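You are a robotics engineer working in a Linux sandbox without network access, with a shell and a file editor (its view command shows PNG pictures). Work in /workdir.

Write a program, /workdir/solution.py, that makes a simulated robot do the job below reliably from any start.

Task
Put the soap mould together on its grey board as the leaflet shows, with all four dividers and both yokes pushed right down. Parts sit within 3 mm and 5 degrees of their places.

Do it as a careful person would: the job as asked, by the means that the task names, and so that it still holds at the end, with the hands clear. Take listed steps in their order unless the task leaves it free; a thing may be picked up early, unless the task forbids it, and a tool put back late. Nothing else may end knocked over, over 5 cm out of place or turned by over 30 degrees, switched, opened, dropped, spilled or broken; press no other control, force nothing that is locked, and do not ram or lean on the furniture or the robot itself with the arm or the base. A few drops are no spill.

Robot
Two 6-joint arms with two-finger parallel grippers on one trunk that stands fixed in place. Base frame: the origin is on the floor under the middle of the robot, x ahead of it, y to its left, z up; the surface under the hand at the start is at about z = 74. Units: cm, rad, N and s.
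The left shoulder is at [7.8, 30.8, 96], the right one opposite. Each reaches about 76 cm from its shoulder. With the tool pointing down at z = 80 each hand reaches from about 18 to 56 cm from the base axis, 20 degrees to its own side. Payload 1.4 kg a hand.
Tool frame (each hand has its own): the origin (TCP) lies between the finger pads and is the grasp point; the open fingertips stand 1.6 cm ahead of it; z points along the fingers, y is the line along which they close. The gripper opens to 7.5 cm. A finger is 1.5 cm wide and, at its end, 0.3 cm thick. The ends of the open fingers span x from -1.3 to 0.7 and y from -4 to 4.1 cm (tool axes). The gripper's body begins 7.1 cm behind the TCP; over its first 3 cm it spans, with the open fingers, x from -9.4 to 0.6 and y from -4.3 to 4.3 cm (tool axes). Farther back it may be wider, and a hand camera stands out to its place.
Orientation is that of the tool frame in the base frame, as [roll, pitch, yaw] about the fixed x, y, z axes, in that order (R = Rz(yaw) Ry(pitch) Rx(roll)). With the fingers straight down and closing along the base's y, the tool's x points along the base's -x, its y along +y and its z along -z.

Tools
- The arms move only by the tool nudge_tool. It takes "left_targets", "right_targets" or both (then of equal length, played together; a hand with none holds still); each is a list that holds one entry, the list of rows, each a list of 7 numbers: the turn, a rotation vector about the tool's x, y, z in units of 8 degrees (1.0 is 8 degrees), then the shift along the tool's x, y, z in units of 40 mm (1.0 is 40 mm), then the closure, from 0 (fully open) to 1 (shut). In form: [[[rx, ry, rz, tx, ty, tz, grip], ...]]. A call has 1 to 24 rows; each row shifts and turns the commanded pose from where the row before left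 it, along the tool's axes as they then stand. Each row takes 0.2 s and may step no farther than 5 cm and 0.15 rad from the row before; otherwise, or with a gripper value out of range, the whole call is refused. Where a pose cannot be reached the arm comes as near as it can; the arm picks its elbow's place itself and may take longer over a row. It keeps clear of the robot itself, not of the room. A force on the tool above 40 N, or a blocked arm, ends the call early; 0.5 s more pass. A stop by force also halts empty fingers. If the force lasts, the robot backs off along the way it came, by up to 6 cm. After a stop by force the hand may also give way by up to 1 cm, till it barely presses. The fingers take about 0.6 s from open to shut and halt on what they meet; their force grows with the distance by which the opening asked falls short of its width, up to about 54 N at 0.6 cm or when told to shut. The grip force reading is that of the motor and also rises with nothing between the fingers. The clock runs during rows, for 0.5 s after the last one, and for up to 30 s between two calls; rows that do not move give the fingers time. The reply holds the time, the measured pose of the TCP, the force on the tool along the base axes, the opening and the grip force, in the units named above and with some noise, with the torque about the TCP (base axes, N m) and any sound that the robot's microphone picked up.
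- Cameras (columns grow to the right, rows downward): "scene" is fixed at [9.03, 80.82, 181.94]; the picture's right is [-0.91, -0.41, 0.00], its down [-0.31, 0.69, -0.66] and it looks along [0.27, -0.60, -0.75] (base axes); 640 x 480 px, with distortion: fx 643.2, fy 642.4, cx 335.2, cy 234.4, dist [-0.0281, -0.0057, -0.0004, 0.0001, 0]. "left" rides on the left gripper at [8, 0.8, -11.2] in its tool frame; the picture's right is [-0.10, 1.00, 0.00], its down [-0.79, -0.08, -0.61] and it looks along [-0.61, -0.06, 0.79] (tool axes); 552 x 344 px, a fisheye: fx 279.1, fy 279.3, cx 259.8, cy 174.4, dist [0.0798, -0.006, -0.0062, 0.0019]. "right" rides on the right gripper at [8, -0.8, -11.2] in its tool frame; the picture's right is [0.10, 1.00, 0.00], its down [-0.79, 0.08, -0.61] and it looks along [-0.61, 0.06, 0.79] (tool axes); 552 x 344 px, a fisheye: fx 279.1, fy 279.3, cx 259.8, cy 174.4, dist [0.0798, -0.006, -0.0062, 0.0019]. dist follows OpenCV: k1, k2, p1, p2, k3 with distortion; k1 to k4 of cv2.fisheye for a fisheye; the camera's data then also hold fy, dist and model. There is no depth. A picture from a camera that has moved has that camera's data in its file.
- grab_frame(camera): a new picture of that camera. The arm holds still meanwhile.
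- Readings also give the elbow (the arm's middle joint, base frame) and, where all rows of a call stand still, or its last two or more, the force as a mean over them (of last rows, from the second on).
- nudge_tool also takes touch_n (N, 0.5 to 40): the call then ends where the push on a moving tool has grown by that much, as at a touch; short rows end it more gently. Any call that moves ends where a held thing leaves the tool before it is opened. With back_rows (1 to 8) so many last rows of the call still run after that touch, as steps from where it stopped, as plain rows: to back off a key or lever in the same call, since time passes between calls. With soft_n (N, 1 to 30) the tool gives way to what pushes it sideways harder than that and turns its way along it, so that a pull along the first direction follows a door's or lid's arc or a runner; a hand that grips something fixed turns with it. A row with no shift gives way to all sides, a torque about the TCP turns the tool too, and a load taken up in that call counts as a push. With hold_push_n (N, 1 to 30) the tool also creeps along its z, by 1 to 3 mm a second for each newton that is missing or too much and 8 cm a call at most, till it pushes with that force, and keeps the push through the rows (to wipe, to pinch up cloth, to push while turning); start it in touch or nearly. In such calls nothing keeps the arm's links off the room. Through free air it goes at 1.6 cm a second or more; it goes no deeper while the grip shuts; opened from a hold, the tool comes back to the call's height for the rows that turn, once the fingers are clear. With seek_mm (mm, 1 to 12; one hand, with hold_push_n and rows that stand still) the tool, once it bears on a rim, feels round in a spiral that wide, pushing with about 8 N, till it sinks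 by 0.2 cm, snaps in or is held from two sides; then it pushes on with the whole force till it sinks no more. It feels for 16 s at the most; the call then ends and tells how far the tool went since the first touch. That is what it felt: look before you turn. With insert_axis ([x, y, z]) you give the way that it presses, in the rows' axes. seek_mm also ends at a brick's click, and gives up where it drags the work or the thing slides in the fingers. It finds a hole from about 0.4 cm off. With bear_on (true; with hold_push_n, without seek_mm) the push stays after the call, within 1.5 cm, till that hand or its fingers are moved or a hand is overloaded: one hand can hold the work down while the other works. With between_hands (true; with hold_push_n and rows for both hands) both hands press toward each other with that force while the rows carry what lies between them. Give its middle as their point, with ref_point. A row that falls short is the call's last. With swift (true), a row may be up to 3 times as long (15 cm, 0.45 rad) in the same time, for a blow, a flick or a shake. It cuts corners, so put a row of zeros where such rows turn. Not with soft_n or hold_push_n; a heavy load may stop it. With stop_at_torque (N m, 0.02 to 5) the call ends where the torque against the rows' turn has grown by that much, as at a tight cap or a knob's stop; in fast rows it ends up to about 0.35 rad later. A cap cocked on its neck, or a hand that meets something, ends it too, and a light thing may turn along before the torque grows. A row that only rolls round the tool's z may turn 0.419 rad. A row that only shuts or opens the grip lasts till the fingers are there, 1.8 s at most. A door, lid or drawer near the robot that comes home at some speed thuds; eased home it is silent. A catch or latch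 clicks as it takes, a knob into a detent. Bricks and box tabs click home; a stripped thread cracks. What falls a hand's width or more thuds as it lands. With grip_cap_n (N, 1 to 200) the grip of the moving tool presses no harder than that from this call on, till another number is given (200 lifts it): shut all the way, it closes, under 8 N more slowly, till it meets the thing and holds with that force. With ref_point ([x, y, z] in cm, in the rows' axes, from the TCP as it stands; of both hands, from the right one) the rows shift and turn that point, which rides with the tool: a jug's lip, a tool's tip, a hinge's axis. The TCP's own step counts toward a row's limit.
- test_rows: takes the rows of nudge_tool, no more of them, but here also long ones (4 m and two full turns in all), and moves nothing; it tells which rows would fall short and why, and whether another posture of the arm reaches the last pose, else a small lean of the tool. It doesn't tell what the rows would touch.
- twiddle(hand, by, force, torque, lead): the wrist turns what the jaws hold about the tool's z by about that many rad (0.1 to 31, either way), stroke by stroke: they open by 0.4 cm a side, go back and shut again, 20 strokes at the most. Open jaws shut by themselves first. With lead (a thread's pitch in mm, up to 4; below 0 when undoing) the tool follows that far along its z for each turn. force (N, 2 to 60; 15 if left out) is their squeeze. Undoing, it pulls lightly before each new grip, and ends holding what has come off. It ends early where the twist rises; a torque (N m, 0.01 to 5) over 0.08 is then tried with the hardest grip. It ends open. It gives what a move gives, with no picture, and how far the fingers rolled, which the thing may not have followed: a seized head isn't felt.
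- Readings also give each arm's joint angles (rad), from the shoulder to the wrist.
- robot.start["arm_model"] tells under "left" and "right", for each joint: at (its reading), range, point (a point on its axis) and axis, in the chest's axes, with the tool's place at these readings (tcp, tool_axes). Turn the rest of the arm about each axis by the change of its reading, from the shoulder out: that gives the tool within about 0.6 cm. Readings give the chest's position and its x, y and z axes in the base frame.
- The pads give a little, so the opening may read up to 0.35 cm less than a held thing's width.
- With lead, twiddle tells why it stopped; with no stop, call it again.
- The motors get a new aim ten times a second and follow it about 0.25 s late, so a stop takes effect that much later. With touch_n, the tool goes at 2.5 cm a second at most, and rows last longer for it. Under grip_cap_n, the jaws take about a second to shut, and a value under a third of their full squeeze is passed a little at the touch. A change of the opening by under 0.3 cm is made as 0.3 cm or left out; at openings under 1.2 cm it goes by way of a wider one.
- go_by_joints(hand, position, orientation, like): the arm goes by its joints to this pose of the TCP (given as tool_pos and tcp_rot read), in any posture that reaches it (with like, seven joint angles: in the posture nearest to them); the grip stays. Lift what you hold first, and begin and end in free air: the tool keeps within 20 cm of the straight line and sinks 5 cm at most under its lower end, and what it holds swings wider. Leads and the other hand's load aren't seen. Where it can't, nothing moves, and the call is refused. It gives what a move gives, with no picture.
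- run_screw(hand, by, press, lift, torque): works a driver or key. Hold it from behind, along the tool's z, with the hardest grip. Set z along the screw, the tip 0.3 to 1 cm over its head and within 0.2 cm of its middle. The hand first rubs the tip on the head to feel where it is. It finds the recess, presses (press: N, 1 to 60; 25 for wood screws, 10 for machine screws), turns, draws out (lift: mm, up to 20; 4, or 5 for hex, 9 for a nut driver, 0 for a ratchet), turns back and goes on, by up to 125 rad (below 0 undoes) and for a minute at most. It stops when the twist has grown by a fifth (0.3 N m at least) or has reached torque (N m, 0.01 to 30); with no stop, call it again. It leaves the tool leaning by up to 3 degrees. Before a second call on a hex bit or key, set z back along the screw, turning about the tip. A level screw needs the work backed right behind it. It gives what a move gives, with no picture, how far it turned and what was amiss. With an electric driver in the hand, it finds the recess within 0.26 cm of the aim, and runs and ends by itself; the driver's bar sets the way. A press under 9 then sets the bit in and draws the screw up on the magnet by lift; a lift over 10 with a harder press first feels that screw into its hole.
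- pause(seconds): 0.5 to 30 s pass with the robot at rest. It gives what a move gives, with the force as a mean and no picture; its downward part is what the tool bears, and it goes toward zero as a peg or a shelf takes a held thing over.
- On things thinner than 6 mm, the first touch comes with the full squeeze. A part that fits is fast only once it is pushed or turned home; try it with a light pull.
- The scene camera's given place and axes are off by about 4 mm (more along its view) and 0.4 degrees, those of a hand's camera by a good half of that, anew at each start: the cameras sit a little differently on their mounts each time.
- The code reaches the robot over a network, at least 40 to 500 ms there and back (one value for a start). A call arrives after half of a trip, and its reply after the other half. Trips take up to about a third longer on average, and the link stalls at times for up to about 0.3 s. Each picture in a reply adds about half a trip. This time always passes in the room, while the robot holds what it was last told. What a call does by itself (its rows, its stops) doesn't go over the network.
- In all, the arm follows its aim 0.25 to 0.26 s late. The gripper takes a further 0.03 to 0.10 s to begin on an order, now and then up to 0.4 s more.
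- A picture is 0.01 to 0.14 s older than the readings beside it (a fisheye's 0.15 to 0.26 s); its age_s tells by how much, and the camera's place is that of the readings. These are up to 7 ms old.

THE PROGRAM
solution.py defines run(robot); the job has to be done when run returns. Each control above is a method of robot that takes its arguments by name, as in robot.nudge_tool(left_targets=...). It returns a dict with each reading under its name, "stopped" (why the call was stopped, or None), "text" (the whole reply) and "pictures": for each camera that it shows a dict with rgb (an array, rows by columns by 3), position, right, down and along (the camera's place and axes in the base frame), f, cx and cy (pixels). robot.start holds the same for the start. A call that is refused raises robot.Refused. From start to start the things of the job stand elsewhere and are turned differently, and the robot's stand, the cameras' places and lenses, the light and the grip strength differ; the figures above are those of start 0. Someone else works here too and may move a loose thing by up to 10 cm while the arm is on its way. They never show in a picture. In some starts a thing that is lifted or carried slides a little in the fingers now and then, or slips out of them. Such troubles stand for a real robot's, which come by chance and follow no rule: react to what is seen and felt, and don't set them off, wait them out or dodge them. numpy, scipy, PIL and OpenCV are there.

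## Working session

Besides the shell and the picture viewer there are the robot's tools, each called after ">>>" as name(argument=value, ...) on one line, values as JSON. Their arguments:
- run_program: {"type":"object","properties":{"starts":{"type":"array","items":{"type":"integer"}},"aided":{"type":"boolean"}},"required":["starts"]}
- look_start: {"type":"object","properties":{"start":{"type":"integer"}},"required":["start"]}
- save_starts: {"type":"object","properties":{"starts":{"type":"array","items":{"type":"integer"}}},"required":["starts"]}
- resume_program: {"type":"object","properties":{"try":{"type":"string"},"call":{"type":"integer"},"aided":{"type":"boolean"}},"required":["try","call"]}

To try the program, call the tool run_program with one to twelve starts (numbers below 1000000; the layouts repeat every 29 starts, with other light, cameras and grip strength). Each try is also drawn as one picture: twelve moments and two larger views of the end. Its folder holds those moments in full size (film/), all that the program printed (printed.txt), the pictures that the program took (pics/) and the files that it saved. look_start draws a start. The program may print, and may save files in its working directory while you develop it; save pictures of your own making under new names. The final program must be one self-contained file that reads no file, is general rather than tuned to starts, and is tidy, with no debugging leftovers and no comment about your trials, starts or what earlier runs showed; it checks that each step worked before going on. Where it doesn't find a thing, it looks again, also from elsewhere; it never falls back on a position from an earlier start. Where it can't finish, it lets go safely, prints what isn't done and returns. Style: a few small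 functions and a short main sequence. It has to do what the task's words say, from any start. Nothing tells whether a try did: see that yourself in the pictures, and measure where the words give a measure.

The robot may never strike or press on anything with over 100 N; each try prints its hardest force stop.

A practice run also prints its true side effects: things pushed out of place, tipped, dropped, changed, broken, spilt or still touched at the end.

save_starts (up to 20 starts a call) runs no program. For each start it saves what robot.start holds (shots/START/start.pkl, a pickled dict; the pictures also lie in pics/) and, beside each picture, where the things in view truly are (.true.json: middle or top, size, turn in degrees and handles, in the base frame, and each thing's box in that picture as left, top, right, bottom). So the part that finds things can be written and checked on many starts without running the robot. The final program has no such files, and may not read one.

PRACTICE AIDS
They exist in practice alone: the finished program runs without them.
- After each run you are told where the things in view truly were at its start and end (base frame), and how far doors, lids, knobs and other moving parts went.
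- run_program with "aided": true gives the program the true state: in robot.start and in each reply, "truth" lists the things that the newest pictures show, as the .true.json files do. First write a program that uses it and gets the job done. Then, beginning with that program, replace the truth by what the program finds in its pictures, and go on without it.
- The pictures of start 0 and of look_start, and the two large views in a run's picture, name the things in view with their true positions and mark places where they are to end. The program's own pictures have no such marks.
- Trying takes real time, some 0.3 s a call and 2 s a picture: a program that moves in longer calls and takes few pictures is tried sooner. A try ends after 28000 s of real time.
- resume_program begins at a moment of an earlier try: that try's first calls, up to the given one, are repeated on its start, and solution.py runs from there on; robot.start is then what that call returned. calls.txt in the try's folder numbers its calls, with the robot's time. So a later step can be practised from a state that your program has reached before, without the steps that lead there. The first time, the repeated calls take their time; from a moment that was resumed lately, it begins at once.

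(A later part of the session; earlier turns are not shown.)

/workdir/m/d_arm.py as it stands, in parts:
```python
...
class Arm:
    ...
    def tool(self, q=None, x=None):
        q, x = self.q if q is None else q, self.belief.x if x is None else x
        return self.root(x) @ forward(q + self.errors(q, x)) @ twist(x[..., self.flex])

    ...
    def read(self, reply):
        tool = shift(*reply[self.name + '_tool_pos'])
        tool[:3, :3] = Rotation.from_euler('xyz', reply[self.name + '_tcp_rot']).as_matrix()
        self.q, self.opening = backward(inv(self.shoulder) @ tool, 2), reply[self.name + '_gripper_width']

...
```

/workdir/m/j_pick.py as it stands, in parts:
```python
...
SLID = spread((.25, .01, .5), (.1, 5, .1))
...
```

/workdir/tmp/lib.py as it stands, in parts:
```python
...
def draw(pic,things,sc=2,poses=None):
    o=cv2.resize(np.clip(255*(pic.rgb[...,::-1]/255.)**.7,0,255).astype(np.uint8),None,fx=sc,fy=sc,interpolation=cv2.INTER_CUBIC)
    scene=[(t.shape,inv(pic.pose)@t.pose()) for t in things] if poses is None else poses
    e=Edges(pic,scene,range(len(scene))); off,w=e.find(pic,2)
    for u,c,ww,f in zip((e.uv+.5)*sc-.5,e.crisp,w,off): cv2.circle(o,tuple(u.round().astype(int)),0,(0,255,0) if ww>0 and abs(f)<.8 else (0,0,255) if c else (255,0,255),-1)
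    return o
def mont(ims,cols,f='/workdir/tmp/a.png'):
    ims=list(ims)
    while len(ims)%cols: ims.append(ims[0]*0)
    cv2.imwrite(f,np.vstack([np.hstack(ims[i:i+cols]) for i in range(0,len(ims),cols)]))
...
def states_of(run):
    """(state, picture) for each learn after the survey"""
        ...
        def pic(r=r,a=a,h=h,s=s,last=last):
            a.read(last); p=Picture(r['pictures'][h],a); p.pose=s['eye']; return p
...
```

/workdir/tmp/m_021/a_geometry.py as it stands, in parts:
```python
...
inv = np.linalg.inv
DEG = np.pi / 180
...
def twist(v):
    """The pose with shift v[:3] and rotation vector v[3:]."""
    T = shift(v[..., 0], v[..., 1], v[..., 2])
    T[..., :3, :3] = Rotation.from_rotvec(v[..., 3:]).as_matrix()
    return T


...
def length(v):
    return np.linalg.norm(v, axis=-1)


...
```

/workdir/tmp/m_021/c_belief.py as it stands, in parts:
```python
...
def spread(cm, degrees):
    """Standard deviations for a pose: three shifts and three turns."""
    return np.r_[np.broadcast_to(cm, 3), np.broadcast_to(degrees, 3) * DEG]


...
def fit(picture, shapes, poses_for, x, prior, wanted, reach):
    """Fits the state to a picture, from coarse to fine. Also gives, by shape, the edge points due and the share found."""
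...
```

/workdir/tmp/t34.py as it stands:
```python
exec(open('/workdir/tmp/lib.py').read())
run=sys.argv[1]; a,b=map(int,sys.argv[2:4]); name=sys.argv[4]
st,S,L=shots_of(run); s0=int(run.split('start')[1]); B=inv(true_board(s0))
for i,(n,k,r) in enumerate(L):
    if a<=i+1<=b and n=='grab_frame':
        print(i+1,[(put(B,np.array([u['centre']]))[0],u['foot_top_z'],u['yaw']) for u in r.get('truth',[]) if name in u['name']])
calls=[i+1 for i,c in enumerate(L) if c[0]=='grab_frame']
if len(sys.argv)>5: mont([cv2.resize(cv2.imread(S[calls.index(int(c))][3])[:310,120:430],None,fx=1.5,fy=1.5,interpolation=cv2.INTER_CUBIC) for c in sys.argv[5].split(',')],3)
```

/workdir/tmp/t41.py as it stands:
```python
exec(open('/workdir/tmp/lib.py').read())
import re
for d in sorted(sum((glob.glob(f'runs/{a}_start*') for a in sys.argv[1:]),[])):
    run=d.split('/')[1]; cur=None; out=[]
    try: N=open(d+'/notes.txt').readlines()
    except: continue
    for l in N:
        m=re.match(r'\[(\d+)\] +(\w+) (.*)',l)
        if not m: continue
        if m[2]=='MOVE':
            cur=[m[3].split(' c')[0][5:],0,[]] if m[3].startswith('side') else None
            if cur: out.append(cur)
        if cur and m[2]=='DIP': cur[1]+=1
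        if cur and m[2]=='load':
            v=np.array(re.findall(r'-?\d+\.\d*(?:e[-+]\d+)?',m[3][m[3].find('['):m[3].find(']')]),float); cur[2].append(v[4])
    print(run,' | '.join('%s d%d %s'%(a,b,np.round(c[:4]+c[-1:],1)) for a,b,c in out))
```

>>> run_program(starts=[61,62,69,77,85,58,31,30,55,42,74,89], aided=true)

```text
start 61: the program ran to its end; ended at 786 s after 506 calls; force stops 0; side effects: none; picture: runs/022_start61/film.png
truly, at the start (base frame, cm): mould side middle [37.7, 14.3, 76.8], turned -2.0 degrees; mould end middle [24.0, -38.6, 76.7], turned -159.0 degrees; yoke middle [44.7, 32.0, 75.5], turned 176.0 degrees; mould side middle [40.5, 18.5, 76.8], turned 180.0 degrees; mould end middle [34.2, -34.9, 76.7], turned -11.0 degrees; yoke middle [27.2, -14.7, 75.5], turned 7.0 degrees; long divider middle [47.0, -28.3, 76.9], turned 0.0 degrees; cross divider middle [47.0, -32.1, 76.9], turned -90.0 degrees; cross divider middle [47.0, -35.9, 76.9], turned -90.0 degrees; cross divider middle [47.0, -39.7, 76.9], turned -90.0 degrees; yellow coupling middle [30.7, 43.9, 74.9], turned 180.0 degrees; red coupling middle [25.7, 43.9, 74.9], turned 180.0 degrees; green coupling middle [35.7, 43.9, 74.9], turned 180.0 degrees; blue coupling middle [40.3, 43.9, 74.9], turned -180.0 degrees; scent can middle [53.7, 38.0, 83.0], turned -90.0 degrees; colour can middle [53.7, 51.0, 83.0], turned -90.0 degrees
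truly, at the end (base frame, cm): mould side middle [47.4, -7.0, 78.2], turned -90.0 degrees; mould end middle [40.5, -16.8, 78.1], turned -90.0 degrees; yoke middle [40.5, 5.2, 80.2], turned 90.0 degrees; mould side middle [33.7, -7.1, 78.2], turned 90.0 degrees; mould end middle [40.5, 2.7, 78.1], turned 90.0 degrees; yoke middle [40.6, -19.2, 80.2], turned -90.0 degrees; long divider middle [40.6, -7.0, 78.5], turned 90.0 degrees; cross divider middle [40.5, -11.5, 78.5], turned -90.0 degrees; cross divider middle [40.6, -2.5, 78.5], turned -90.0 degrees; cross divider middle [40.5, -7.0, 78.5], turned -90.0 degrees; red coupling middle [25.7, 43.9, 74.9], turned 180.0 degrees; yellow coupling middle [30.7, 43.9, 74.9], turned 180.0 degrees; green coupling middle [35.7, 43.9, 74.9], turned 180.0 degrees; blue coupling middle [40.3, 43.9, 74.9], turned -180.0 degrees; scent can middle [53.7, 38.0, 83.0], turned -90.0 degrees; colour can middle [53.7, 51.0, 83.0], turned -90.0 degrees
Trying again: the yoke is not where it was.
The mould is together.
calls 506 pictures 119 cpu 63 MB 285

start 62: the program ran to its end; ended at 953 s after 560 calls; force stops 0; side effects: none; picture: runs/022_start62/film.png
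truly, at the start (base frame, cm): mould side middle [46.2, 12.8, 76.8], turned -2.0 degrees; mould end middle [60.3, -46.2, 76.7], turned -98.0 degrees; yoke middle [42.1, 30.1, 75.5], turned -47.0 degrees; mould side middle [48.2, 18.1, 76.8], turned 176.0 degrees; mould end middle [37.4, -38.0, 76.7], turned 8.0 degrees; yoke middle [35.4, -0.8, 75.5], turned 9.0 degrees; long divider middle [57.0, -28.3, 76.9], turned 0.0 degrees; cross divider middle [57.0, -32.1, 76.9], turned -90.0 degrees; cross divider middle [57.0, -35.9, 76.9], turned -90.0 degrees; cross divider middle [57.0, -39.7, 76.9], turned -90.0 degrees; red coupling middle [35.7, 43.9, 74.9], turned 180.0 degrees; leaflet middle [72.7, -3.5, 88.7], turned -90.0 degrees; yellow coupling middle [40.7, 43.9, 74.9], turned 180.0 degrees
truly, at the end (base frame, cm): mould side middle [57.3, -7.0, 78.2], turned -90.0 degrees; mould end middle [50.6, -16.7, 78.1], turned -90.0 degrees; yoke middle [50.5, 5.3, 80.2], turned -90.0 degrees; mould side middle [43.6, -7.0, 78.2], turned 90.0 degrees; mould end middle [50.4, 2.9, 78.1], turned 90.0 degrees; yoke middle [50.4, -19.2, 80.2], turned -90.0 degrees; long divider middle [50.6, -6.9, 78.5], turned 90.0 degrees; cross divider middle [50.6, -11.3, 78.5], turned -90.0 degrees; cross divider middle [50.5, -6.9, 78.5], turned -90.0 degrees; cross divider middle [50.5, -2.4, 78.5], turned -90.0 degrees; red coupling middle [35.7, 43.9, 74.9], turned 180.0 degrees; yellow coupling middle [40.7, 43.9, 74.9], turned 180.0 degrees; green coupling middle [45.7, 43.9, 74.9], turned 180.0 degrees; blue coupling middle [50.3, 43.9, 74.9], turned -180.0 degrees; scent can middle [63.7, 38.0, 83.0], turned -90.0 degrees
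The mould is together.
calls 560 pictures 128 cpu 60 MB 259

start 69: the program ran to its end; ended at 828 s after 509 calls; force stops 0; side effects: none; picture: runs/022_start69/film.png
truly, at the start (base frame, cm): mould side middle [34.4, 16.1, 76.8], turned 169.0 degrees; mould end middle [26.2, -33.8, 76.7], turned -3.0 degrees; yoke middle [31.4, 35.6, 75.5], turned -102.0 degrees; mould side middle [31.0, 25.3, 76.8], turned 179.0 degrees; mould end middle [32.5, -34.5, 76.7], turned -13.0 degrees; yoke middle [21.0, -5.4, 75.5], turned -25.0 degrees; long divider middle [42.0, -23.3, 76.9], turned 0.0 degrees; cross divider middle [42.0, -27.1, 76.9], turned -90.0 degrees; cross divider middle [42.0, -30.9, 76.9], turned -90.0 degrees; cross divider middle [42.0, -34.7, 76.9], turned -90.0 degrees; leaflet middle [57.6, 0.0, 88.7], turned -90.0 degrees; scent can middle [48.7, 43.0, 83.0], turned -90.0 degrees
truly, at the end (base frame, cm): mould side middle [42.3, -2.0, 78.2], turned -90.0 degrees; mould end middle [35.5, -11.8, 78.1], turned -90.0 degrees; yoke middle [35.5, 10.2, 80.2], turned -90.0 degrees; mould side middle [28.7, -1.9, 78.2], turned 90.0 degrees; mould end middle [35.5, 7.8, 78.1], turned 90.0 degrees; yoke middle [35.4, -14.2, 80.2], turned 90.0 degrees; long divider middle [35.5, -2.0, 78.5], turned 90.0 degrees; cross divider middle [35.5, -6.4, 78.5], turned -90.0 degrees; cross divider middle [35.5, -2.0, 78.5], turned -90.0 degrees; cross divider middle [35.4, 2.5, 78.5], turned -90.0 degrees; yellow coupling middle [25.7, 48.9, 74.9], turned 180.0 degrees; red coupling middle [20.7, 48.9, 74.9], turned 180.0 degrees; green coupling middle [30.7, 48.9, 74.9], turned 180.0 degrees; scent can middle [48.7, 43.0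, 83.0], turned -90.0 degrees; blue coupling middle [35.3, 48.9, 74.9], turned -180.0 degrees; colour can middle [48.7, 56.0, 83.0], turned -90.0 degrees
Trying again: the cross divider is not right down in its place.
The mould is together.
calls 509 pictures 117 cpu 68 MB 257

start 77: the program ran to its end; ended at 736 s after 487 calls; force stops 0; side effects: none; picture: runs/022_start77/film.png
truly, at the start (base frame, cm): mould side middle [44.6, 14.1, 76.8], turned -180.0 degrees; mould end middle [43.4, -43.1, 76.7], turned -86.0 degrees; yoke middle [48.2, 29.1, 75.5], turned -44.0 degrees; mould side middle [50.5, 18.5, 76.8], turned 180.0 degrees; mould end middle [42.2, -33.9, 76.7], turned -22.0 degrees; yoke middle [37.1, -8.2, 75.5], turned -15.0 degrees; long divider middle [57.0, -28.3, 76.9], turned 0.0 degrees; cross divider middle [57.0, -32.1, 76.9], turned -90.0 degrees; cross divider middle [57.0, -35.9, 76.9], turned -90.0 degrees; cross divider middle [57.0, -39.7, 76.9], turned -90.0 degrees; red coupling middle [35.7, 43.9, 74.9], turned 180.0 degrees; yellow coupling middle [40.7, 43.9, 74.9], turned 180.0 degrees; green coupling middle [45.7, 43.9, 74.9], turned 180.0 degrees; blue coupling middle [50.3, 43.9, 74.9], turned -180.0 degrees; scent can middle [63.7, 38.0, 83.0], turned -90.0 degrees; colour can middle [63.7, 51.0, 83.0], turned -90.0 degrees
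truly, at the end (base frame, cm): mould side middle [57.3, -7.0, 78.2], turned -90.0 degrees; mould end middle [50.6, -16.8, 78.1], turned -90.0 degrees; yoke middle [50.6, 5.2, 80.2], turned -90.0 degrees; mould side middle [43.7, -7.0, 78.2], turned 90.0 degrees; mould end middle [50.5, 2.8, 78.1], turned 90.0 degrees; yoke middle [50.4, -19.1, 80.2], turned -90.0 degrees; long divider middle [50.5, -7.0, 78.5], turned 90.0 degrees; cross divider middle [50.6, -11.6, 78.5], turned -90.0 degrees; cross divider middle [50.6, -7.0, 78.5], turned -90.0 degrees; cross divider middle [50.6, -2.6, 78.5], turned -90.0 degrees; red coupling middle [35.7, 43.9, 74.9], turned 180.0 degrees; yellow coupling middle [40.7, 43.9, 74.9], turned 180.0 degrees; green coupling middle [45.7, 43.9, 74.9], turned 180.0 degrees; blue coupling middle [50.3, 43.9, 74.9], turned -180.0 degrees; scent can middle [63.7, 38.0, 83.0], turned -90.0 degrees
The mould is together.
calls 487 pictures 110 cpu 53 MB 259

start 85: the program ran to its end; ended at 874 s after 491 calls; force stops 0; side effects: none; picture: runs/022_start85/film.png
truly, at the start (base frame, cm): mould side middle [49.0, 11.9, 76.8], turned -4.0 degrees; mould end middle [33.5, -26.3, 76.7], turned 14.0 degrees; yoke middle [40.6, 32.5, 75.5], turned -68.0 degrees; mould side middle [45.7, 19.7, 76.8], turned 170.0 degrees; mould end middle [43.8, -36.3, 76.7], turned -167.0 degrees; yoke middle [33.6, -0.8, 75.5], turned -5.0 degrees; long divider middle [57.0, -28.3, 76.9], turned 0.0 degrees; cross divider middle [57.0, -32.1, 76.9], turned -90.0 degrees; cross divider middle [57.0, -35.9, 76.9], turned -90.0 degrees; cross divider middle [57.0, -39.7, 76.9], turned -90.0 degrees; red coupling middle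 [35.7, 43.9, 74.9], turned -180.0 degrees; yellow coupling middle [40.7, 43.9, 74.9], turned -180.0 degrees; green coupling middle [45.7, 43.9, 74.9], turned -180.0 degrees; leaflet middle [72.6, -5.0, 88.7], turned -90.0 degrees; blue coupling middle [50.3, 43.9, 74.9], turned -180.0 degrees; scent can middle [63.7, 38.0, 83.0], turned -90.0 degrees
truly, at the end (base frame, cm): mould side middle [57.4, -7.0, 78.2], turned -90.0 degrees; mould end middle [50.5, 2.8, 78.1], turned 89.0 degrees; yoke middle [50.5, 5.2, 80.2], turned -90.0 degrees; mould side middle [43.7, -6.9, 78.2], turned 90.0 degrees; mould end middle [50.5, -16.7, 78.1], turned -90.0 degrees; yoke middle [50.6, -19.1, 80.2], turned -90.0 degrees; long divider middle [50.5, -6.8, 78.5], turned 90.0 degrees; cross divider middle [50.5, -11.3, 78.5], turned -90.0 degrees; cross divider middle [50.5, -6.8, 78.5], turned -90.0 degrees; cross divider middle [50.5, -2.4, 78.5], turned -90.0 degrees; red coupling middle [35.7, 43.9, 74.9], turned -180.0 degrees; yellow coupling middle [40.7, 43.9, 74.9], turned -180.0 degrees; green coupling middle [45.7, 43.9, 74.9], turned -180.0 degrees; blue coupling middle [50.3, 43.9, 74.9], turned -180.0 degrees; scent can middle [63.7, 38.0, 83.0], turned -90.0 degrees
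The mould is together.
calls 491 pictures 114 cpu 56 MB 259

start 58: the program ran to its end; ended at 872 s after 493 calls; force stops 0; side effects: none; picture: runs/022_start58/film.png
truly, at the start (base frame, cm): mould side middle [46.1, 12.3, 76.8], turned 2.0 degrees; mould end middle [45.9, -23.4, 76.7], turned 84.0 degrees; yoke middle [44.7, 33.8, 75.5], turned -57.0 degrees; mould side middle [63.6, 22.4, 76.8], turned 8.0 degrees; mould end middle [43.5, -34.4, 76.7], turned -176.0 degrees; yoke middle [36.7, -6.4, 75.5], turned 19.0 degrees; long divider middle [57.0, -28.3, 76.9], turned 0.0 degrees; cross divider middle [57.0, -32.1, 76.9], turned -90.0 degrees; cross divider middle [57.0, -35.9, 76.9], turned -90.0 degrees; cross divider middle [57.0, -39.7, 76.9], turned -90.0 degrees; red coupling middle [35.7, 43.9, 74.9], turned 180.0 degrees; yellow coupling middle [40.7, 43.9, 74.9], turned 180.0 degrees; green coupling middle [45.7, 43.9, 74.9], turned 180.0 degrees; blue coupling middle [50.3, 43.9, 74.9], turned -180.0 degrees; scent can middle [63.7, 38.0, 83.0], turned -90.0 degrees; colour can middle [63.7, 51.0, 83.0], turned -90.0 degrees
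truly, at the end (base frame, cm): mould side middle [43.6, -7.0, 78.2], turned 90.0 degrees; mould end middle [50.4, 2.8, 78.1], turned 90.0 degrees; yoke middle [50.5, 5.3, 80.2], turned -90.0 degrees; mould side middle [57.3, -7.0, 78.2], turned -90.0 degrees; mould end middle [50.5, -16.8, 78.1], turned -90.0 degrees; yoke middle [50.4, -19.2, 80.2], turned -90.0 degrees; long divider middle [50.5, -6.9, 78.5], turned 90.0 degrees; cross divider middle [50.5, -11.3, 78.5], turned -90.0 degrees; cross divider middle [50.5, -6.9, 78.5], turned -90.0 degrees; cross divider middle [50.5, -2.3, 78.5], turned -90.0 degrees; red coupling middle [35.7, 43.9, 74.9], turned 180.0 degrees; yellow coupling middle [40.7, 43.9, 74.9], turned 180.0 degrees; green coupling middle [45.7, 43.9, 74.9], turned 180.0 degrees; blue coupling middle [50.3, 43.9, 74.9], turned -180.0 degrees; scent can middle [63.7, 38.0, 83.0], turned -90.0 degrees
The mould is together.
calls 493 pictures 113 cpu 57 MB 259

start 31: the program ran to its end; ended at 802 s after 493 calls; force stops 0; side effects: none; picture: runs/022_start31/film.png
truly, at the start (base frame, cm): mould side middle [46.6, 33.4, 76.8], turned -7.0 degrees; mould end middle [31.0, -30.7, 76.7], turned -164.0 degrees; yoke middle [44.5, 28.5, 75.5], turned -90.0 degrees; mould side middle [42.2, 19.6, 76.8], turned -160.0 degrees; mould end middle [38.2, -34.5, 76.7], turned 13.0 degrees; yoke middle [32.8, -1.7, 75.5], turned 0.0 degrees; long divider middle [52.0, -23.3, 76.9], turned 0.0 degrees; cross divider middle [52.0, -27.1, 76.9], turned -90.0 degrees; cross divider middle [52.0, -30.9, 76.9], turned -90.0 degrees; cross divider middle [52.0, -34.7, 76.9], turned -90.0 degrees; leaflet middle [67.6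, 0.0, 88.7], turned -90.0 degrees
truly, at the end (base frame, cm): mould side middle [52.3, -2.0, 78.2], turned -90.0 degrees; mould end middle [45.5, -11.8, 78.1], turned -90.0 degrees; yoke middle [45.6, 10.2, 80.2], turned -90.0 degrees; mould side middle [38.7, -2.0, 78.2], turned 90.0 degrees; mould end middle [45.5, 7.8, 78.1], turned 90.0 degrees; yoke middle [45.5, -14.2, 80.2], turned -90.0 degrees; long divider middle [45.6, -2.0, 78.5], turned 90.0 degrees; cross divider middle [45.5, -6.4, 78.5], turned -90.0 degrees; cross divider middle [45.5, 2.5, 78.5], turned -90.0 degrees; cross divider middle [45.5, -2.1, 78.5], turned -90.0 degrees; red coupling middle [30.7, 48.9, 74.9], turned 180.0 degrees; yellow coupling middle [35.7, 48.9, 74.9], turned 180.0 degrees; green coupling middle [40.7, 48.9, 74.9], turned 180.0 degrees; blue coupling middle [45.3, 48.9, 74.9], turned -180.0 degrees; scent can middle [58.7, 43.0, 83.0], turned -90.0 degrees; colour can middle [58.7, 56.0, 83.0], turned -90.0 degrees
Trying again: the yoke is not where it was.
The mould is together.
calls 493 pictures 115 cpu 64 MB 259

start 30: the program ran to its end; ended at 873 s after 481 calls; force stops 0; side effects: none; picture: runs/022_start30/film.png
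truly, at the start (base frame, cm): mould side middle [46.1, 13.1, 76.8], turned 6.0 degrees; mould end middle [41.0, -40.5, 76.7], turned 84.0 degrees; yoke middle [43.2, 18.3, 75.5], turned -89.0 degrees; mould side middle [62.1, 25.0, 76.8], turned 6.0 degrees; mould end middle [35.3, -26.7, 76.7], turned 152.0 degrees; yoke middle [35.5, 0.3, 75.5], turned -16.0 degrees; long divider middle [57.0, -28.3, 76.9], turned 0.0 degrees; cross divider middle [57.0, -32.1, 76.9], turned -90.0 degrees; cross divider middle [57.0, -35.9, 76.9], turned -90.0 degrees; cross divider middle [57.0, -39.7, 76.9], turned -90.0 degrees; red coupling middle [35.7, 43.9, 74.9], turned 180.0 degrees; yellow coupling middle [40.7, 43.9, 74.9], turned 180.0 degrees; green coupling middle [45.7, 43.9, 74.9], turned 180.0 degrees; blue coupling middle [50.3, 43.9, 74.9], turned -180.0 degrees; scent can middle [63.7, 38.0, 83.0], turned -90.0 degrees; colour can middle [63.7, 51.0, 83.0], turned -90.0 degrees
truly, at the end (base frame, cm): mould side middle [43.7, -6.9, 78.2], turned 90.0 degrees; mould end middle [50.5, 2.8, 78.1], turned 90.0 degrees; yoke middle [50.4, 5.3, 80.2], turned -90.0 degrees; mould side middle [57.3, -6.9, 78.2], turned -90.0 degrees; mould end middle [50.6, -16.7, 78.1], turned -90.0 degrees; yoke middle [50.6, -19.1, 80.2], turned -90.0 degrees; long divider middle [50.5, -7.1, 78.5], turned 90.0 degrees; cross divider middle [50.5, -11.5, 78.5], turned -90.0 degrees; cross divider middle [50.5, -7.0, 78.5], turned -90.0 degrees; cross divider middle [50.5, -2.5, 78.5], turned -90.0 degrees; red coupling middle [35.7, 43.9, 74.9], turned 180.0 degrees; yellow coupling middle [40.7, 43.9, 74.9], turned 180.0 degrees; green coupling middle [45.7, 43.9, 74.9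], turned 180.0 degrees; blue coupling middle [50.3, 43.9, 74.9], turned -180.0 degrees; scent can middle [63.7, 38.0, 83.0], turned -90.0 degrees
The mould is together.
calls 481 pictures 111 cpu 60 MB 258

start 55: the program ran to its end; ended at 746 s after 431 calls; force stops 0; side effects: none; picture: runs/022_start55/film.png
truly, at the start (base frame, cm): mould side middle [31.0, 11.9, 76.8], turned 6.0 degrees; mould end middle [38.7, -44.3, 76.7], turned 92.0 degrees; yoke middle [33.0, 24.7, 75.5], turned -96.0 degrees; mould side middle [31.5, 17.5, 76.8], turned 1.0 degrees; mould end middle [21.6, -28.5, 76.7], turned -8.0 degrees; yoke middle [20.9, -5.0, 75.5], turned -19.0 degrees; long divider middle [42.0, -28.3, 76.9], turned 0.0 degrees; cross divider middle [42.0, -32.1, 76.9], turned -90.0 degrees; cross divider middle [42.0, -35.9, 76.9], turned -90.0 degrees; cross divider middle [42.0, -39.7, 76.9], turned -90.0 degrees; leaflet middle [55.2, -0.2, 88.7], turned -88.0 degrees; scent can middle [48.7, 38.0, 83.0], turned -90.0 degrees
truly, at the end (base frame, cm): mould side middle [28.6, -7.0, 78.2], turned 90.0 degrees; mould end middle [35.4, 2.8, 78.1], turned 91.0 degrees; yoke middle [35.5, 5.2, 80.2], turned -89.0 degrees; mould side middle [42.3, -6.9, 78.2], turned -90.0 degrees; mould end middle [35.4, -16.8, 78.1], turned -90.0 degrees; yoke middle [35.4, -19.1, 80.2], turned -90.0 degrees; long divider middle [35.5, -6.9, 78.5], turned 90.0 degrees; cross divider middle [35.6, -11.3, 78.5], turned -89.0 degrees; cross divider middle [35.5, -6.8, 78.5], turned -90.0 degrees; cross divider middle [35.5, -2.3, 78.5], turned -90.0 degrees; yellow coupling middle [25.7, 43.9, 74.9], turned 180.0 degrees; red coupling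 middle [20.7, 43.9, 74.9], turned 180.0 degrees; green coupling middle [30.7, 43.9, 74.9], turned 180.0 degrees; blue coupling middle [35.3, 43.9, 74.9], turned -180.0 degrees; scent can middle [48.7, 38.0, 83.0], turned -90.0 degrees; colour can middle [48.7, 51.0, 83.0], turned -90.0 degrees
The mould is together.
calls 431 pictures 103 cpu 56 MB 283

start 42: the program ran to its end; ended at 833 s after 543 calls; force stops 0; side effects: none; picture: runs/022_start42/film.png
truly, at the start (base frame, cm): mould side middle [50.3, 14.7, 76.8], turned -1.0 degrees; mould end middle [34.7, -27.9, 76.7], turned 160.0 degrees; yoke middle [41.5, 30.9, 75.5], turned -127.0 degrees; mould side middle [50.5, 18.5, 76.8], turned 180.0 degrees; mould end middle [45.8, -39.1, 76.7], turned 4.0 degrees; yoke middle [34.6, -8.2, 75.5], turned -158.0 degrees; long divider middle [57.0, -28.3, 76.9], turned 0.0 degrees; cross divider middle [57.0, -32.1, 76.9], turned -90.0 degrees; cross divider middle [57.0, -35.9, 76.9], turned -90.0 degrees; cross divider middle [57.0, -39.7, 76.9], turned -90.0 degrees; red coupling middle [35.7, 43.9, 74.9], turned 180.0 degrees; yellow coupling middle [40.7, 43.9, 74.9], turned 180.0 degrees; green coupling middle [45.7, 43.9, 74.9], turned 180.0 degrees; leaflet middle [72.6, -5.0, 88.7], turned -90.0 degrees; blue coupling middle [50.3, 43.9, 74.9], turned -180.0 degrees; scent can middle [63.7, 38.0, 83.0], turned -90.0 degrees
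truly, at the end (base frame, cm): mould side middle [57.3, -7.0, 78.2], turned -90.0 degrees; mould end middle [50.6, -16.8, 78.1], turned -90.0 degrees; yoke middle [50.6, 5.1, 80.2], turned -90.0 degrees; mould side middle [43.7, -7.0, 78.2], turned 90.0 degrees; mould end middle [50.5, 2.8, 78.1], turned 90.0 degrees; yoke middle [50.5, -19.2, 80.2], turned 90.0 degrees; long divider middle [50.6, -7.0, 78.5], turned 90.0 degrees; cross divider middle [50.6, -11.4, 78.5], turned -90.0 degrees; cross divider middle [50.5, -7.0, 78.5], turned -90.0 degrees; cross divider middle [50.5, -2.4, 78.5], turned -90.0 degrees; red coupling middle [35.7, 43.9, 74.9], turned 180.0 degrees; yellow coupling middle [40.7, 43.9, 74.9], turned 180.0 degrees; green coupling middle [45.7, 43.9, 74.9], turned 180.0 degrees; blue coupling middle [50.3, 43.9, 74.9], turned -180.0 degrees; scent can middle [63.7, 38.0, 83.0], turned -90.0 degrees
The mould is together.
calls 543 pictures 123 cpu 64 MB 259

start 74: the program ran to its end; ended at 819 s after 540 calls; force stops 0; side effects: none; picture: runs/022_start74/film.png
truly, at the start (base frame, cm): mould side middle [48.1, 14.1, 76.8], turned 1.0 degrees; mould end middle [40.9, -34.3, 76.7], turned 163.0 degrees; yoke middle [42.8, 31.8, 75.5], turned -58.0 degrees; mould side middle [56.2, 20.1, 76.8], turned 173.0 degrees; mould end middle [40.9, -44.0, 76.7], turned 98.0 degrees; yoke middle [33.9, -0.8, 75.5], turned -7.0 degrees; long divider middle [57.0, -28.3, 76.9], turned 0.0 degrees; cross divider middle [57.0, -32.1, 76.9], turned -90.0 degrees; cross divider middle [57.0, -35.9, 76.9], turned -90.0 degrees; cross divider middle [57.0, -39.7, 76.9], turned -90.0 degrees; red coupling middle [35.7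, 43.9, 74.9], turned 180.0 degrees; yellow coupling middle [40.7, 43.9, 74.9], turned 180.0 degrees; leaflet middle [72.6, -5.0, 88.7], turned -90.0 degrees; green coupling middle [45.7, 43.9, 74.9], turned 180.0 degrees; blue coupling middle [50.3, 43.9, 74.9], turned -180.0 degrees
truly, at the end (base frame, cm): mould side middle [57.4, -7.0, 78.2], turned -90.0 degrees; mould end middle [50.5, -16.8, 78.1], turned -90.0 degrees; yoke middle [50.6, 5.2, 80.2], turned -90.0 degrees; mould side middle [43.7, -7.0, 78.2], turned 90.0 degrees; mould end middle [50.5, 2.8, 78.1], turned 90.0 degrees; yoke middle [50.6, -19.2, 80.2], turned -90.0 degrees; long divider middle [50.5, -7.0, 78.5], turned 90.0 degrees; cross divider middle [50.6, -11.4, 78.5], turned -90.0 degrees; cross divider middle [50.5, -7.0, 78.5], turned -90.0 degrees; cross divider middle [50.6, -2.4, 78.5], turned -90.0 degrees; red coupling middle [35.7, 43.9, 74.9], turned 180.0 degrees; yellow coupling middle [40.7, 43.9, 74.9], turned 180.0 degrees; green coupling middle [45.7, 43.9, 74.9], turned 180.0 degrees; blue coupling middle [50.3, 43.9, 74.9], turned -180.0 degrees; scent can middle [63.7, 38.0, 83.0], turned -90.0 degrees
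Trying again: the yoke is not where it was.
The mould is together.
calls 540 pictures 123 cpu 64 MB 259

start 89: the program ran to its end; ended at 1140 s after 654 calls; force stops 0; side effects: none; picture: runs/022_start89/film.png
truly, at the start (base frame, cm): mould side middle [46.6, 33.4, 76.8], turned -7.0 degrees; mould end middle [31.0, -30.7, 76.7], turned -164.0 degrees; yoke middle [44.5, 28.5, 75.5], turned -90.0 degrees; mould side middle [42.2, 19.6, 76.8], turned -160.0 degrees; mould end middle [38.2, -34.5, 76.7], turned 13.0 degrees; yoke middle [32.8, -1.7, 75.5], turned 0.0 degrees; long divider middle [52.0, -23.3, 76.9], turned 0.0 degrees; cross divider middle [52.0, -27.1, 76.9], turned -90.0 degrees; cross divider middle [52.0, -30.9, 76.9], turned -90.0 degrees; cross divider middle [52.0, -34.7, 76.9], turned -90.0 degrees; leaflet middle [67.6, 0.0, 88.7], turned -90.0 degrees
truly, at the end (base frame, cm): mould side middle [52.3, -2.0, 78.2], turned -90.0 degrees; mould end middle [45.5, -11.8, 78.1], turned -90.0 degrees; yoke middle [45.5, 10.2, 80.2], turned -90.0 degrees; mould side middle [38.6, -2.0, 78.2], turned 90.0 degrees; mould end middle [45.5, 7.8, 78.1], turned 90.0 degrees; yoke middle [45.4, -14.2, 80.2], turned -90.0 degrees; long divider middle [45.5, -2.1, 78.5], turned 90.0 degrees; cross divider middle [45.5, -6.5, 78.5], turned -90.0 degrees; cross divider middle [45.5, -2.0, 78.5], turned -90.0 degrees; cross divider middle [45.5, 2.5, 78.5], turned -90.0 degrees; red coupling middle [30.7, 48.9, 74.9], turned 180.0 degrees; yellow coupling middle [35.7, 48.9, 74.9], turned 180.0 degrees; green coupling middle [40.7, 48.9, 74.9], turned 180.0 degrees; blue coupling middle [45.3, 48.9, 74.9], turned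 -180.0 degrees; scent can middle [58.7, 43.0, 83.0], turned -90.0 degrees; colour can middle [58.7, 56.0, 83.0], turned -90.0 degrees
Trying again: the side has slid too far in the fingers.
The mould is together.
calls 654 pictures 146 cpu 97 MB 279
```

```bash
cd /workdir && ls runs/022_start89; python3 tmp/t39.py 022; python3 tmp/t41.py 022; grep -vE "miss|SEEN" runs/022_start89/notes.txt | head -60 | cut -c1-130
```

```text
calls.txt
film
film.png
log.pkl
notes.txt
pics
printed.txt
solution.py
states.pkl
side calls [ 36.5  70.8 109. ] dips [ 0 16  3  3  0  2] DOWN [-0.3  1.2  2.9  4. ] LEFT along,across,up,roll 90/100: [0.8 1.2 0.7 0.9] [2.4 2.3 2.3 1.7]
end calls [36. 41. 42.] dips [ 0 24] DOWN [-2.1 -0.2  0.8  3. ] LEFT along,across,up,roll 90/100: [1.3 1.6 0.8 1.7] [1.8 2.4 1.4 2.4]
long divider calls [32.5 39.8 47. ] dips [ 0 11  1] DOWN [-3.2 -0.5  0.4  2.1] LEFT along,across,up,roll 90/100: [1.1 1.2 1.  0.8] [1.4 1.5 1.6 1.6]
cross divider calls [39.  46.4 95. ] dips [ 0  0 34  2  0  1] DOWN [-1.1  0.3  1.5  4.7] LEFT along,across,up,roll 90/100: [0.7 1.7 1.  0.9] [1.1 2.3 1.3 3.2]
yoke calls [46.  59.1 65. ] dips [ 0  0 23  1] DOWN [-3.  -0.9  1.4  1.8] LEFT along,across,up,roll 90/100: [0.6 0.9 0.9 0.9] [1.2 1.2 1.2 1.2]
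022_start30 L6.0/35 in5 d1 [0.4 0.4 0.4 0.5 2.7] | R9.0/25 d1 [-0.6 -0.7 -0.9 -0.9 -0.9]
022_start31 L9.0/30 d1 [0.3 0.3 0.2 0.2 0.3] | L9.0/5 d1 [0.2 0.2 0.4 0.5 0.3]
022_start42 L6.0/40 shallow tight in5 d1 [0.4 0.3 0.3 0.3 0.4] | L9.0/15 d5 [-0.1 -0.  -0.1 -0.2 -0.6]
022_start55 L7.5/0 d1 [-0.3 -0.3 -0.4 -0.3 -0.2] | R9.0/5 d1 [0.2 0.4 0.4 0.4 0.4]
022_start58 L6.0/35 in7 d2 [0.3 0.3 0.4 0.4 0.4] | R9.0/25 t-10 d1 [-0.2 -0.2 -0.1 -0.2 -0.2]
022_start61 L9.0/20 d2 [-0.6 -0.8 -0.9 -0.9 -0.8] | L9.0/5 d1 [-0.1  0.   0.1  0.2  0.3]
022_start62 L6.0/35 in3 d2 [0.3 0.4 0.4 0.4 0.6] | L9.0/10 d5 [-0.   0.1  0.2  0.2  0.5]
022_start69 R9.0/5 t10 d1 [ 0.   0.1 -2.3 -2.3  5.4] | L9.0/0 d1 [-0.1  0.2  0.4  0.5  0.8]
022_start74 L6.0/40 in5 d1 [0.2 0.3 0.3 0.3 0.4] | L9.0/15 d3 [ 0.1  0.4  0.2  0.1 -0.2]
022_start77 R6.0/30 in3 d1 [-0.  -0.1  0.   0.2  0.3] | L9.0/15 d1 [-0.5 -0.6 -0.5 -0.5 -0.5]
022_start85 L6.0/40 d1 [ 0.2 -0.   0.   0.   0.1] | L9.0/10 d1 [-0.3 -0.2 -0.2 -0.1 -0. ]
022_start89 L9.0/30 d1 [ 0.   0.   0.  21.  42.4] | L9.0/30 d3 [0.4 0.3 0.2 0.2 0.5] | L9.0/5 d3 [0.5 0.7 0.8 0.9 0.2]
[40] MOVE side L9.0/30 c4
[43]   seen 221.0 0.99 [-0.01  0.06  0.   -0.01 -0.01 -0.01]
[44]   down [ 0.38 -0.1  -0.05  0.19  0.56  0.21]
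[48]   load 100.0 0.79 open 1.55 [ 0.07 -0.01 -0.03 -0.48  0.05 -0.17] 0.16
[51]   load 98.0 0.38 open 1.55 [ 0.07 -0.01 -0.05 -0.53  0.02 -0.13] 0.57
[54]   load 99.0 0.37 open 1.55 [ 0.06 -0.01 -0.04 -0.53  0.02 -0.11] 0.61
[54]   SLID [ 0.24  0.01  0.28  0.04 21.25  0.21] 31 81.0 0.79
[62]   load 47.0 0.32 open 1.55 [ 0.31 -0.    0.23 -0.48 21.03  0.1 ] 0.26
[65]   load 82.0 0.65 open 1.55 [ 0.31 -0.    0.2  -0.45 20.32  0.12] 0.12
[71]   load 39.0 0.41 open 1.55 [ 0.31 -0.    0.2  -0.46 20.09  0.13] 0.1
[74]   load 45.0 0.47 open 1.55 [ 0.32 -0.    0.17 -0.46 19.25  0.14] 0.02
[74]   SLID [ 0.13  0.    0.06 -0.02  4.36  0.01] 31 55.0 0.49
[80]   load 60.0 0.25 open 1.55 [ 0.43 -0.    0.24 -0.46 23.33  0.16] 0.03
[83]   load 91.0 0.49 open 1.55 [ 0.45 -0.    0.21 -0.43 22.37  0.17] 0.07
[83]   SLID [0.31 0.   0.34 0.02 5.94 0.03] 31 125.0 0.53
[84]   hook [-10.49   4.01  -1.14  25.36  15.53]
[85]   sink 0.1 [-10.02   2.42  -1.63  24.97  14.04]
[87]   load 106.0 0.16 open 1.55 [ 0.73 -0.    0.58 -0.45 27.88  0.19] 0.01
[87]   SLID [-0.07 -0.01 -0.37  0.   -2.81 -0.01] 31 115.0 0.39
[87]   DIP 1.15 [-8.71  2.73 -1.03 41.24 13.23] 0 0
[94]   load 73.0 0.22 open 1.55 [ 0.66 -0.02  0.19 -0.43 24.98  0.19] 0.03
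[97]   load 111.0 0.45 open 1.55 [ 0.64 -0.02  0.18 -0.39 24.89  0.2 ] 0.01
[97]   SLID [ 0.08 -0.   -0.06  0.03 17.1   0.12] 31 52.0 0.25
[103]   load 168.0 0.1 open 1.55 [ 0.68 -0.02  0.09 -0.35 42.35  0.34] 0.04
[103] DROPPED [-34.77   1.57   3.07] 1.55
[105] TROUBLE the side has slid too far in the fingers
[114]   guess 12 side 0.12 [0.01 6.88 1.47]
[114]   guess 6 side 0.12 [0.02 6.88 1.51]
[114]   guess 3 side 0.11 [0.02 6.88 1.51]
[114]   guess 12 side 0.04 [ 0.   -6.93  1.39]
[114]   guess 6 side 0.13 [ 0.   -6.94  1.37]
[114]   guess 3 side 0.03 [ 0.   -6.94  1.39]
[114]   guess 12 side 0.79 [-35.09   1.87   0.01]
[114]   guess 6 side 0.93 [-35.08   1.88   0.01]
[114]   guess 3 side 0.93 [-35.08   1.9    0.01]
[114] MOVE side L9.0/30 c4
[117]   seen 221.0 0.97 [-0.07  0.03  0.04  0.06 -0.    0.1 ]
[118]   down [ 0.02  0.01  0.07 -0.01  0.33  0.35]
[122]   load 109.0 0.9 open 1.55 [ 0.04  0.01  0.   -0.17  0.37 -0.17] 0.01
[125]   load 70.0 0.8 open 1.55 [ 0.04  0.01 -0.   -0.13  0.34 -0.18] 0.0
[131]   load 110.0 0.81 open 1.55 [ 0.03  0.02 -0.   -0.19  0.22 -0.18] 0.0
[136]   load 81.0 0.75 open 1.55 [ 0.02  0.02 -0.   -0.19  0.21 -0.15] 0.0
[137]   hook [-1.94 -3.77 -3.57 12.87 11.68]
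[138]   sink 0.1 [-0.96 -4.75 -4.59 13.42 11.06]
[140]   load 103.0 0.81 open 1.55 [ 0.02  0.03 -0.01 -0.19  0.5  -0.11] 0.0
[140]   DIP 1.15 [ 0.89 -4.66 -5.   12.5  11.45] 0 0
[147]   load 82.0 0.79 open 1.55 [ 0.02  0.03 -0.02 -0.18  0.51 -0.09] 0.0
[152]   load 82.0 0.78 open 1.55 [ 0.02  0.03 -0.02 -0.17  0.49 -0.08] 0.0
[153]   hook [-1.98 -0.06 -0.2  10.19  8.99]
[154]   sink 0.1 [-0.24  0.03 -1.18  5.83  5.19]
[156]   load 72.0 0.81 open 1.55 [ 0.02  0.04 -0.03 -0.16  0.46 -0.06] 0.0
[156]   DIP 1.15 [ 1.45 -0.33 -1.32  6.17  5.09] 0 0
[162]   load 76.0 0.83 open 1.55 [ 0.02  0.04 -0.03 -0.15  0.48 -0.06] 0.0
[167]   load 83.0 0.84 open 1.55 [ 0.02  0.04 -0.03 -0.13  0.48 -0.06] 0.0
[168]   hook [-2.18  0.05 -0.32  7.9   6.89]
[169]   sink 0.1 [ 0.32 -1.93 -1.16  5.18  4.7 ]
[170]   sink -0.4 [-1.85  0.79 -0.4   0.71 -0.3 ]
[172]   load 68.0 0.75 open 1.55 [ 0.01  0.04 -0.03 -0.13  0.47 -0.06] 0.0
[172]   DIP 1.15 [-0.14  0.17 -0.71  0.39 -0.4 ] 0 0
[173]   sink -0.7 [-0.37  0.26 -0.61 -0.22 -0.44]
```

```bash
cd /workdir && grep -B22 -A14 "not right down" runs/022_start69/notes.txt | grep -v miss | cut -c1-130; grep -h CONFIRM runs/022*/notes.txt | sed 's/ divider//' | sort -k4 -n | head -5; grep -h GONE runs/022*/notes.txt
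```

```text
[439]     SEEN [ 0.54  0.34  0.23 18.77 18.89]
[440]   sink 0.55 [-2.45 -1.07 -0.6   6.88  5.14]
[441]   sink -0.1 [0.52 0.56 0.46 2.11 0.94]
[443]   load 40.0 0.82 open 1.52 [ 0.    0.    0.07 -0.07 -0.67 -0.38] 0.0
[443]   DIP 1.2 [-0.4   0.27  0.    2.83  1.11] 0 0
[444]   sink -0.7 [-3.18 -0.08  0.67  0.9  -0.85]
[444]   DOWN [-2.97  0.2  -0.29  0.9  -0.85]
[448]   LEFT side 177.0 0.94 [-0.41 -0.    0.06 -0.82  0.02  0.29]
[448]   LEFT side 143.0 1.0 [-0.8   0.17  0.04 -0.45 -0.19 -0.18]
[448]   LEFT end 93.0 0.89 [ 0.81  0.05  0.54 -0.35  0.15 -0.38]
[448]   LEFT end 112.0 0.68 [-1.43 -0.28 -0.03 -0.6  -0.16 -0.35]
[448]   LEFT long divider 181.0 0.85 [ 0.77  0.99  0.34  0.9  -0.07  0.32]
[448]   LEFT cross divider 134.0 0.35 [-0.11  1.82  0.81 -0.49 -0.17 -0.08]
[448]   LEFT cross divider 133.0 0.74 [-0.52 -0.06  0.98  0.62 -0.06 -0.08]
[448]   LEFT cross divider 137.0 0.33 [ 0.08  1.52  0.66 -1.16 -0.21 -0.13]
[448]   LEFT yoke 86.0 0.98 [-0.58 -0.01 -0.36 -0.71 -0.05 -0.14]
[448]   LEFT yoke 95.0 0.68 [-0.05  0.34  0.02 -0.7   0.09 -0.19]
[459]   CONFIRM yoke 0.84 [-0.28  0.74 -0.47 -1.37 -0.05]
[459]   CONFIRM yoke 0.87 [ 0.33  0.39 -0.32 -0.21  0.18]
[459]   CONFIRM cross divider 0.44 [0.38 1.58 1.28 0.   0.86]
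[459]   CONFIRM cross divider 0.75 [ 0.04 -0.29 -0.27 -0.09  0.08]
[459]   CONFIRM cross divider 0.55 [0.39 0.92 0.92 3.97 3.78]
[459] TROUBLE the cross divider is not right down in its place
[459] MOVE cross divider L2.4/10 c0
[462]   seen 129.0 0.67 [ 0.09 -0.16 -0.02 -0.43  0.03  0.08]
[463]   down [ 0.    0.1  -0.03  0.01  0.18 -0.35]
[467]   load 31.0 0.84 open 0.33 [-0.02  0.04  0.01 -0.04  0.15  0.07] 0.32
[470]   load 29.0 0.9 open 0.33 [-0.03  0.04  0.01  0.01  0.27  0.03] 0.33
[470]   SLID [-0.   -0.    0.6   0.04  3.41 -0.02] 1 33.0 1.0
[473]   load 33.0 0.97 open 0.33 [-0.05  0.03  0.64  0.07  3.91  0.06] 0.02
[477]   load 36.0 0.97 open 0.33 [-0.07  0.03  0.67  0.06  4.22  0.06] 0.03
[477]     SEEN [ 1.24  0.59  0.84 51.93 51.12]
[480]   load 38.0 0.97 open 0.33 [-0.09  0.03  0.7   0.05  4.52  0.05] 0.08
[480]     SEEN [ 0.15  0.45  0.3  52.05 51.41]
[459]   CONFIRM cross 0.44 [0.38 1.58 1.28 0.   0.86]
[653]   CONFIRM cross 0.47 [ 0.34  1.22  1.83 -0.54  0.02]
[459]   CONFIRM cross 0.55 [0.39 0.92 0.92 3.97 3.78]
[492]   CONFIRM cross 0.68 [0.25 0.16 0.13 0.03 0.27]
[539]   CONFIRM cross 0.68 [-0.62 -0.54 -0.05 -0.1   0.05]
[407]   GONE yoke 110.0 0.0
[431]   GONE yoke 97.0 0.0
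[473]   GONE yoke 265.0 0.0
```

```bash
cd /workdir && python3 tmp/t34.py 022_start69 448 462 "cross" | cut -c1-250 | tail -3;  python3 tmp/t34.py 022_start89 46 105 "side" | cut -c1-250; grep -n grab runs/022_start69/calls.txt | awk '$1+0>445 && $1+0<465' | cut -c1-80
```

```text
455 [(array([4.6, 0. , 4.5]), [76.2, 80.7], -90.0), (array([0.1, 0. , 4.5]), [76.2, 80.7], -90.0), (array([-4.4,  0. ,  4.5]), [76.2, 80.7], -90.0)]
459 [(array([4.6, 0. , 4.5]), [76.2, 80.7], -90.0), (array([0.1, 0. , 4.5]), [76.2, 80.7], -90.0), (array([-4.4,  0. ,  4.5]), [76.2, 80.7], -90.0)]
462 [(array([4.6, 0. , 4.5]), [76.2, 80.7], -90.0), (array([0.1, 0. , 4.5]), [76.2, 80.7], -90.0), (array([-4.4,  0. ,  4.5]), [76.2, 80.7], -90.0)]
48 [(array([-35.1,   0.5,   7.7]), [78.7, 84.8], -7.0), (array([-21.5,  -3.3,   2.8]), [74.0, 79.5], -160.0)]
51 [(array([-0.4,  6.6,  6. ]), [76.4, 83.6], -90.0), (array([-21.5,  -3.3,   2.8]), [74.0, 79.5], -160.0)]
54 [(array([-0.6,  6.3,  6.7]), [76.9, 84.5], -90.0), (array([-21.5,  -3.3,   2.8]), [74.0, 79.5], -160.0)]
62 [(array([0.2, 6.8, 9.2]), [75.4, 91.0], -90.0), (array([-21.5,  -3.3,   2.8]), [74.0, 79.5], -160.0)]
65 [(array([0.1, 6.6, 9.6]), [75.8, 91.3], -90.0), (array([-21.5,  -3.3,   2.8]), [74.0, 79.5], -160.0)]
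71 [(array([0.2, 6.9, 8.9]), [75.4, 90.4], -90.0), (array([-21.5,  -3.3,   2.8]), [74.0, 79.5], -160.0)]
74 [(array([0.2, 6.8, 9.3]), [75.8, 90.8], -90.0), (array([-21.5,  -3.3,   2.8]), [74.0, 79.5], -160.0)]
80 [(array([0.3, 6.9, 9.5]), [75.3, 91.6], -90.0), (array([-21.5,  -3.3,   2.8]), [74.0, 79.5], -160.0)]
83 [(array([ 0.2,  6.6, 10.2]), [76.1, 92.3], -90.0), (array([-21.5,  -3.3,   2.8]), [74.0, 79.5], -160.0)]
87 [(array([0.7, 6.7, 9. ]), [75.4, 90.7], -91.0), (array([-21.5,  -3.3,   2.8]), [74.0, 79.5], -160.0)]
94 [(array([0.3, 7. , 8.9]), [75.7, 90.1], -90.0), (array([-21.5,  -3.3,   2.8]), [74.0, 79.5], -160.0)]
97 [(array([ 0.3,  7. , 10.2]), [77.0, 91.4], -90.0), (array([-21.5,  -3.3,   2.8]), [74.0, 79.5], -160.0)]
103 [(array([-34.8,   1.3,   9.1]), [73.9, 92.2], -6.0), (array([-21.5,  -3.3,   2.8]), [74.0, 79.5], -160.0)]
448:448 727.6 s grab_frame
452:452 736.6 s grab_frame
455:455 740.4 s grab_frame
459:459 749.2 s grab_frame
462:462 756.0 s grab_frame
```

```bash
cd /workdir && cat > tmp/t43.py <<'E'
exec(open('/workdir/tmp/lib.py').read())
ims=[]
for a in sys.argv[1:]:
    run,c=a.split(':'); s,pic=[(s,p) for s,p in states_of(run) if s['call']==int(c)][0]
    p=pic(); i=[k for k,t in enumerate(s['things']) if t[4]][0]; tool=inv(p.arm.mount); own=inv(tool)@s['scene'][i][1]
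    shapes=[a for a,b in s['scene']]
    def poses_for(x):
        P=np.array([np.broadcast_to(b,x.shape[:-1]+(4,4)) for a,b in s['scene']]); P[i]=tool@twist(x)@own; return P
    best=[]
    for drop in (0,.4,.9,1.4,1.9,2.5):
        row=[]
        for pitch in (0,4,8,16,24,32):
            x0=np.r_[-own[:3,Z]*drop,0,pitch*DEG,0]
            x,H,due,match=fit(p,shapes,poses_for,x0,(x0,np.diag(spread((.25,.05,.5),(.3,5,.3))**-2)),[i],6)
            best.append((match[i]-.015*length(x0/SLID),tuple(x))); row.append('%.2f/%3d x%4.1f z%4.1f p%2d'%(match[i],due[i],x[0],x[2],x[4]/DEG))
        print(' | '.join(row))
    x=np.array(max(best)[1]); print(x/spread(1,1))
    ims.append(draw(p,None,2,list(zip(shapes,poses_for(x))))[:600,250:800]); ims.append(draw(p,None,2,list(zip(shapes,poses_for(np.array(best[1][1])))))[:600,250:800])
mont(ims,2)
E
python3 tmp/t43.py 022_start89:54
```

```text
0.69/101 x 0.1 z 0.1 p 1 | 0.66/ 95 x-0.0 z-0.1 p 3 | 0.51/101 x-0.0 z-0.1 p 6 | 0.47/111 x 0.0 z-0.0 p14 | 0.80/ 80 x 0.0 z 0.0 p22 | 0.69/ 75 x 0.0 z 0.1 p29
0.51/108 x 0.2 z 0.3 p 2 | 0.61/111 x 0.2 z 0.2 p 3 | 0.55/117 x 0.1 z 0.1 p 6 | 0.51/109 x 0.2 z 0.3 p14 | 0.76/ 78 x 0.2 z 0.3 p22 | 0.68/ 76 x 0.2 z 0.4 p30
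0.44/135 x 0.5 z 1.0 p 1 | 0.45/133 x 0.4 z 0.6 p 4 | 0.60/126 x 0.3 z 0.4 p 5 | 0.50/124 x 0.4 z 0.7 p15 | 0.75/ 73 x 0.4 z 0.8 p22 | 0.70/ 67 x 0.5 z 0.7 p31
0.40/147 x 0.7 z 1.3 p 2 | 0.49/140 x 0.7 z 1.3 p 4 | 0.50/132 x 0.7 z 1.1 p 5 | 0.55/119 x 0.8 z 1.1 p14 | 0.74/ 69 x 0.7 z 1.0 p23 | 0.66/ 65 x 0.7 z 1.2 p30
0.41/153 x 0.9 z 1.7 p 0 | 0.42/153 x 0.9 z 1.6 p 3 | 0.52/141 x 1.0 z 1.5 p 8 | 0.44/119 x 1.0 z 1.4 p15 | 0.70/ 64 x 1.0 z 1.5 p23 | 0.63/ 62 x 1.0 z 1.5 p31
0.38/156 x 1.2 z 2.2 p 0 | 0.44/165 x 1.2 z 2.1 p 3 | 0.40/147 x 1.2 z 2.0 p 6 | 0.44/104 x 1.3 z 2.0 p16 | 0.49/ 86 x 1.3 z 2.0 p23 | 0.67/ 58 x 1.2 z 2.1 p31
[ 0.02  0.01  0.01  0.06 22.41  0.13]
```

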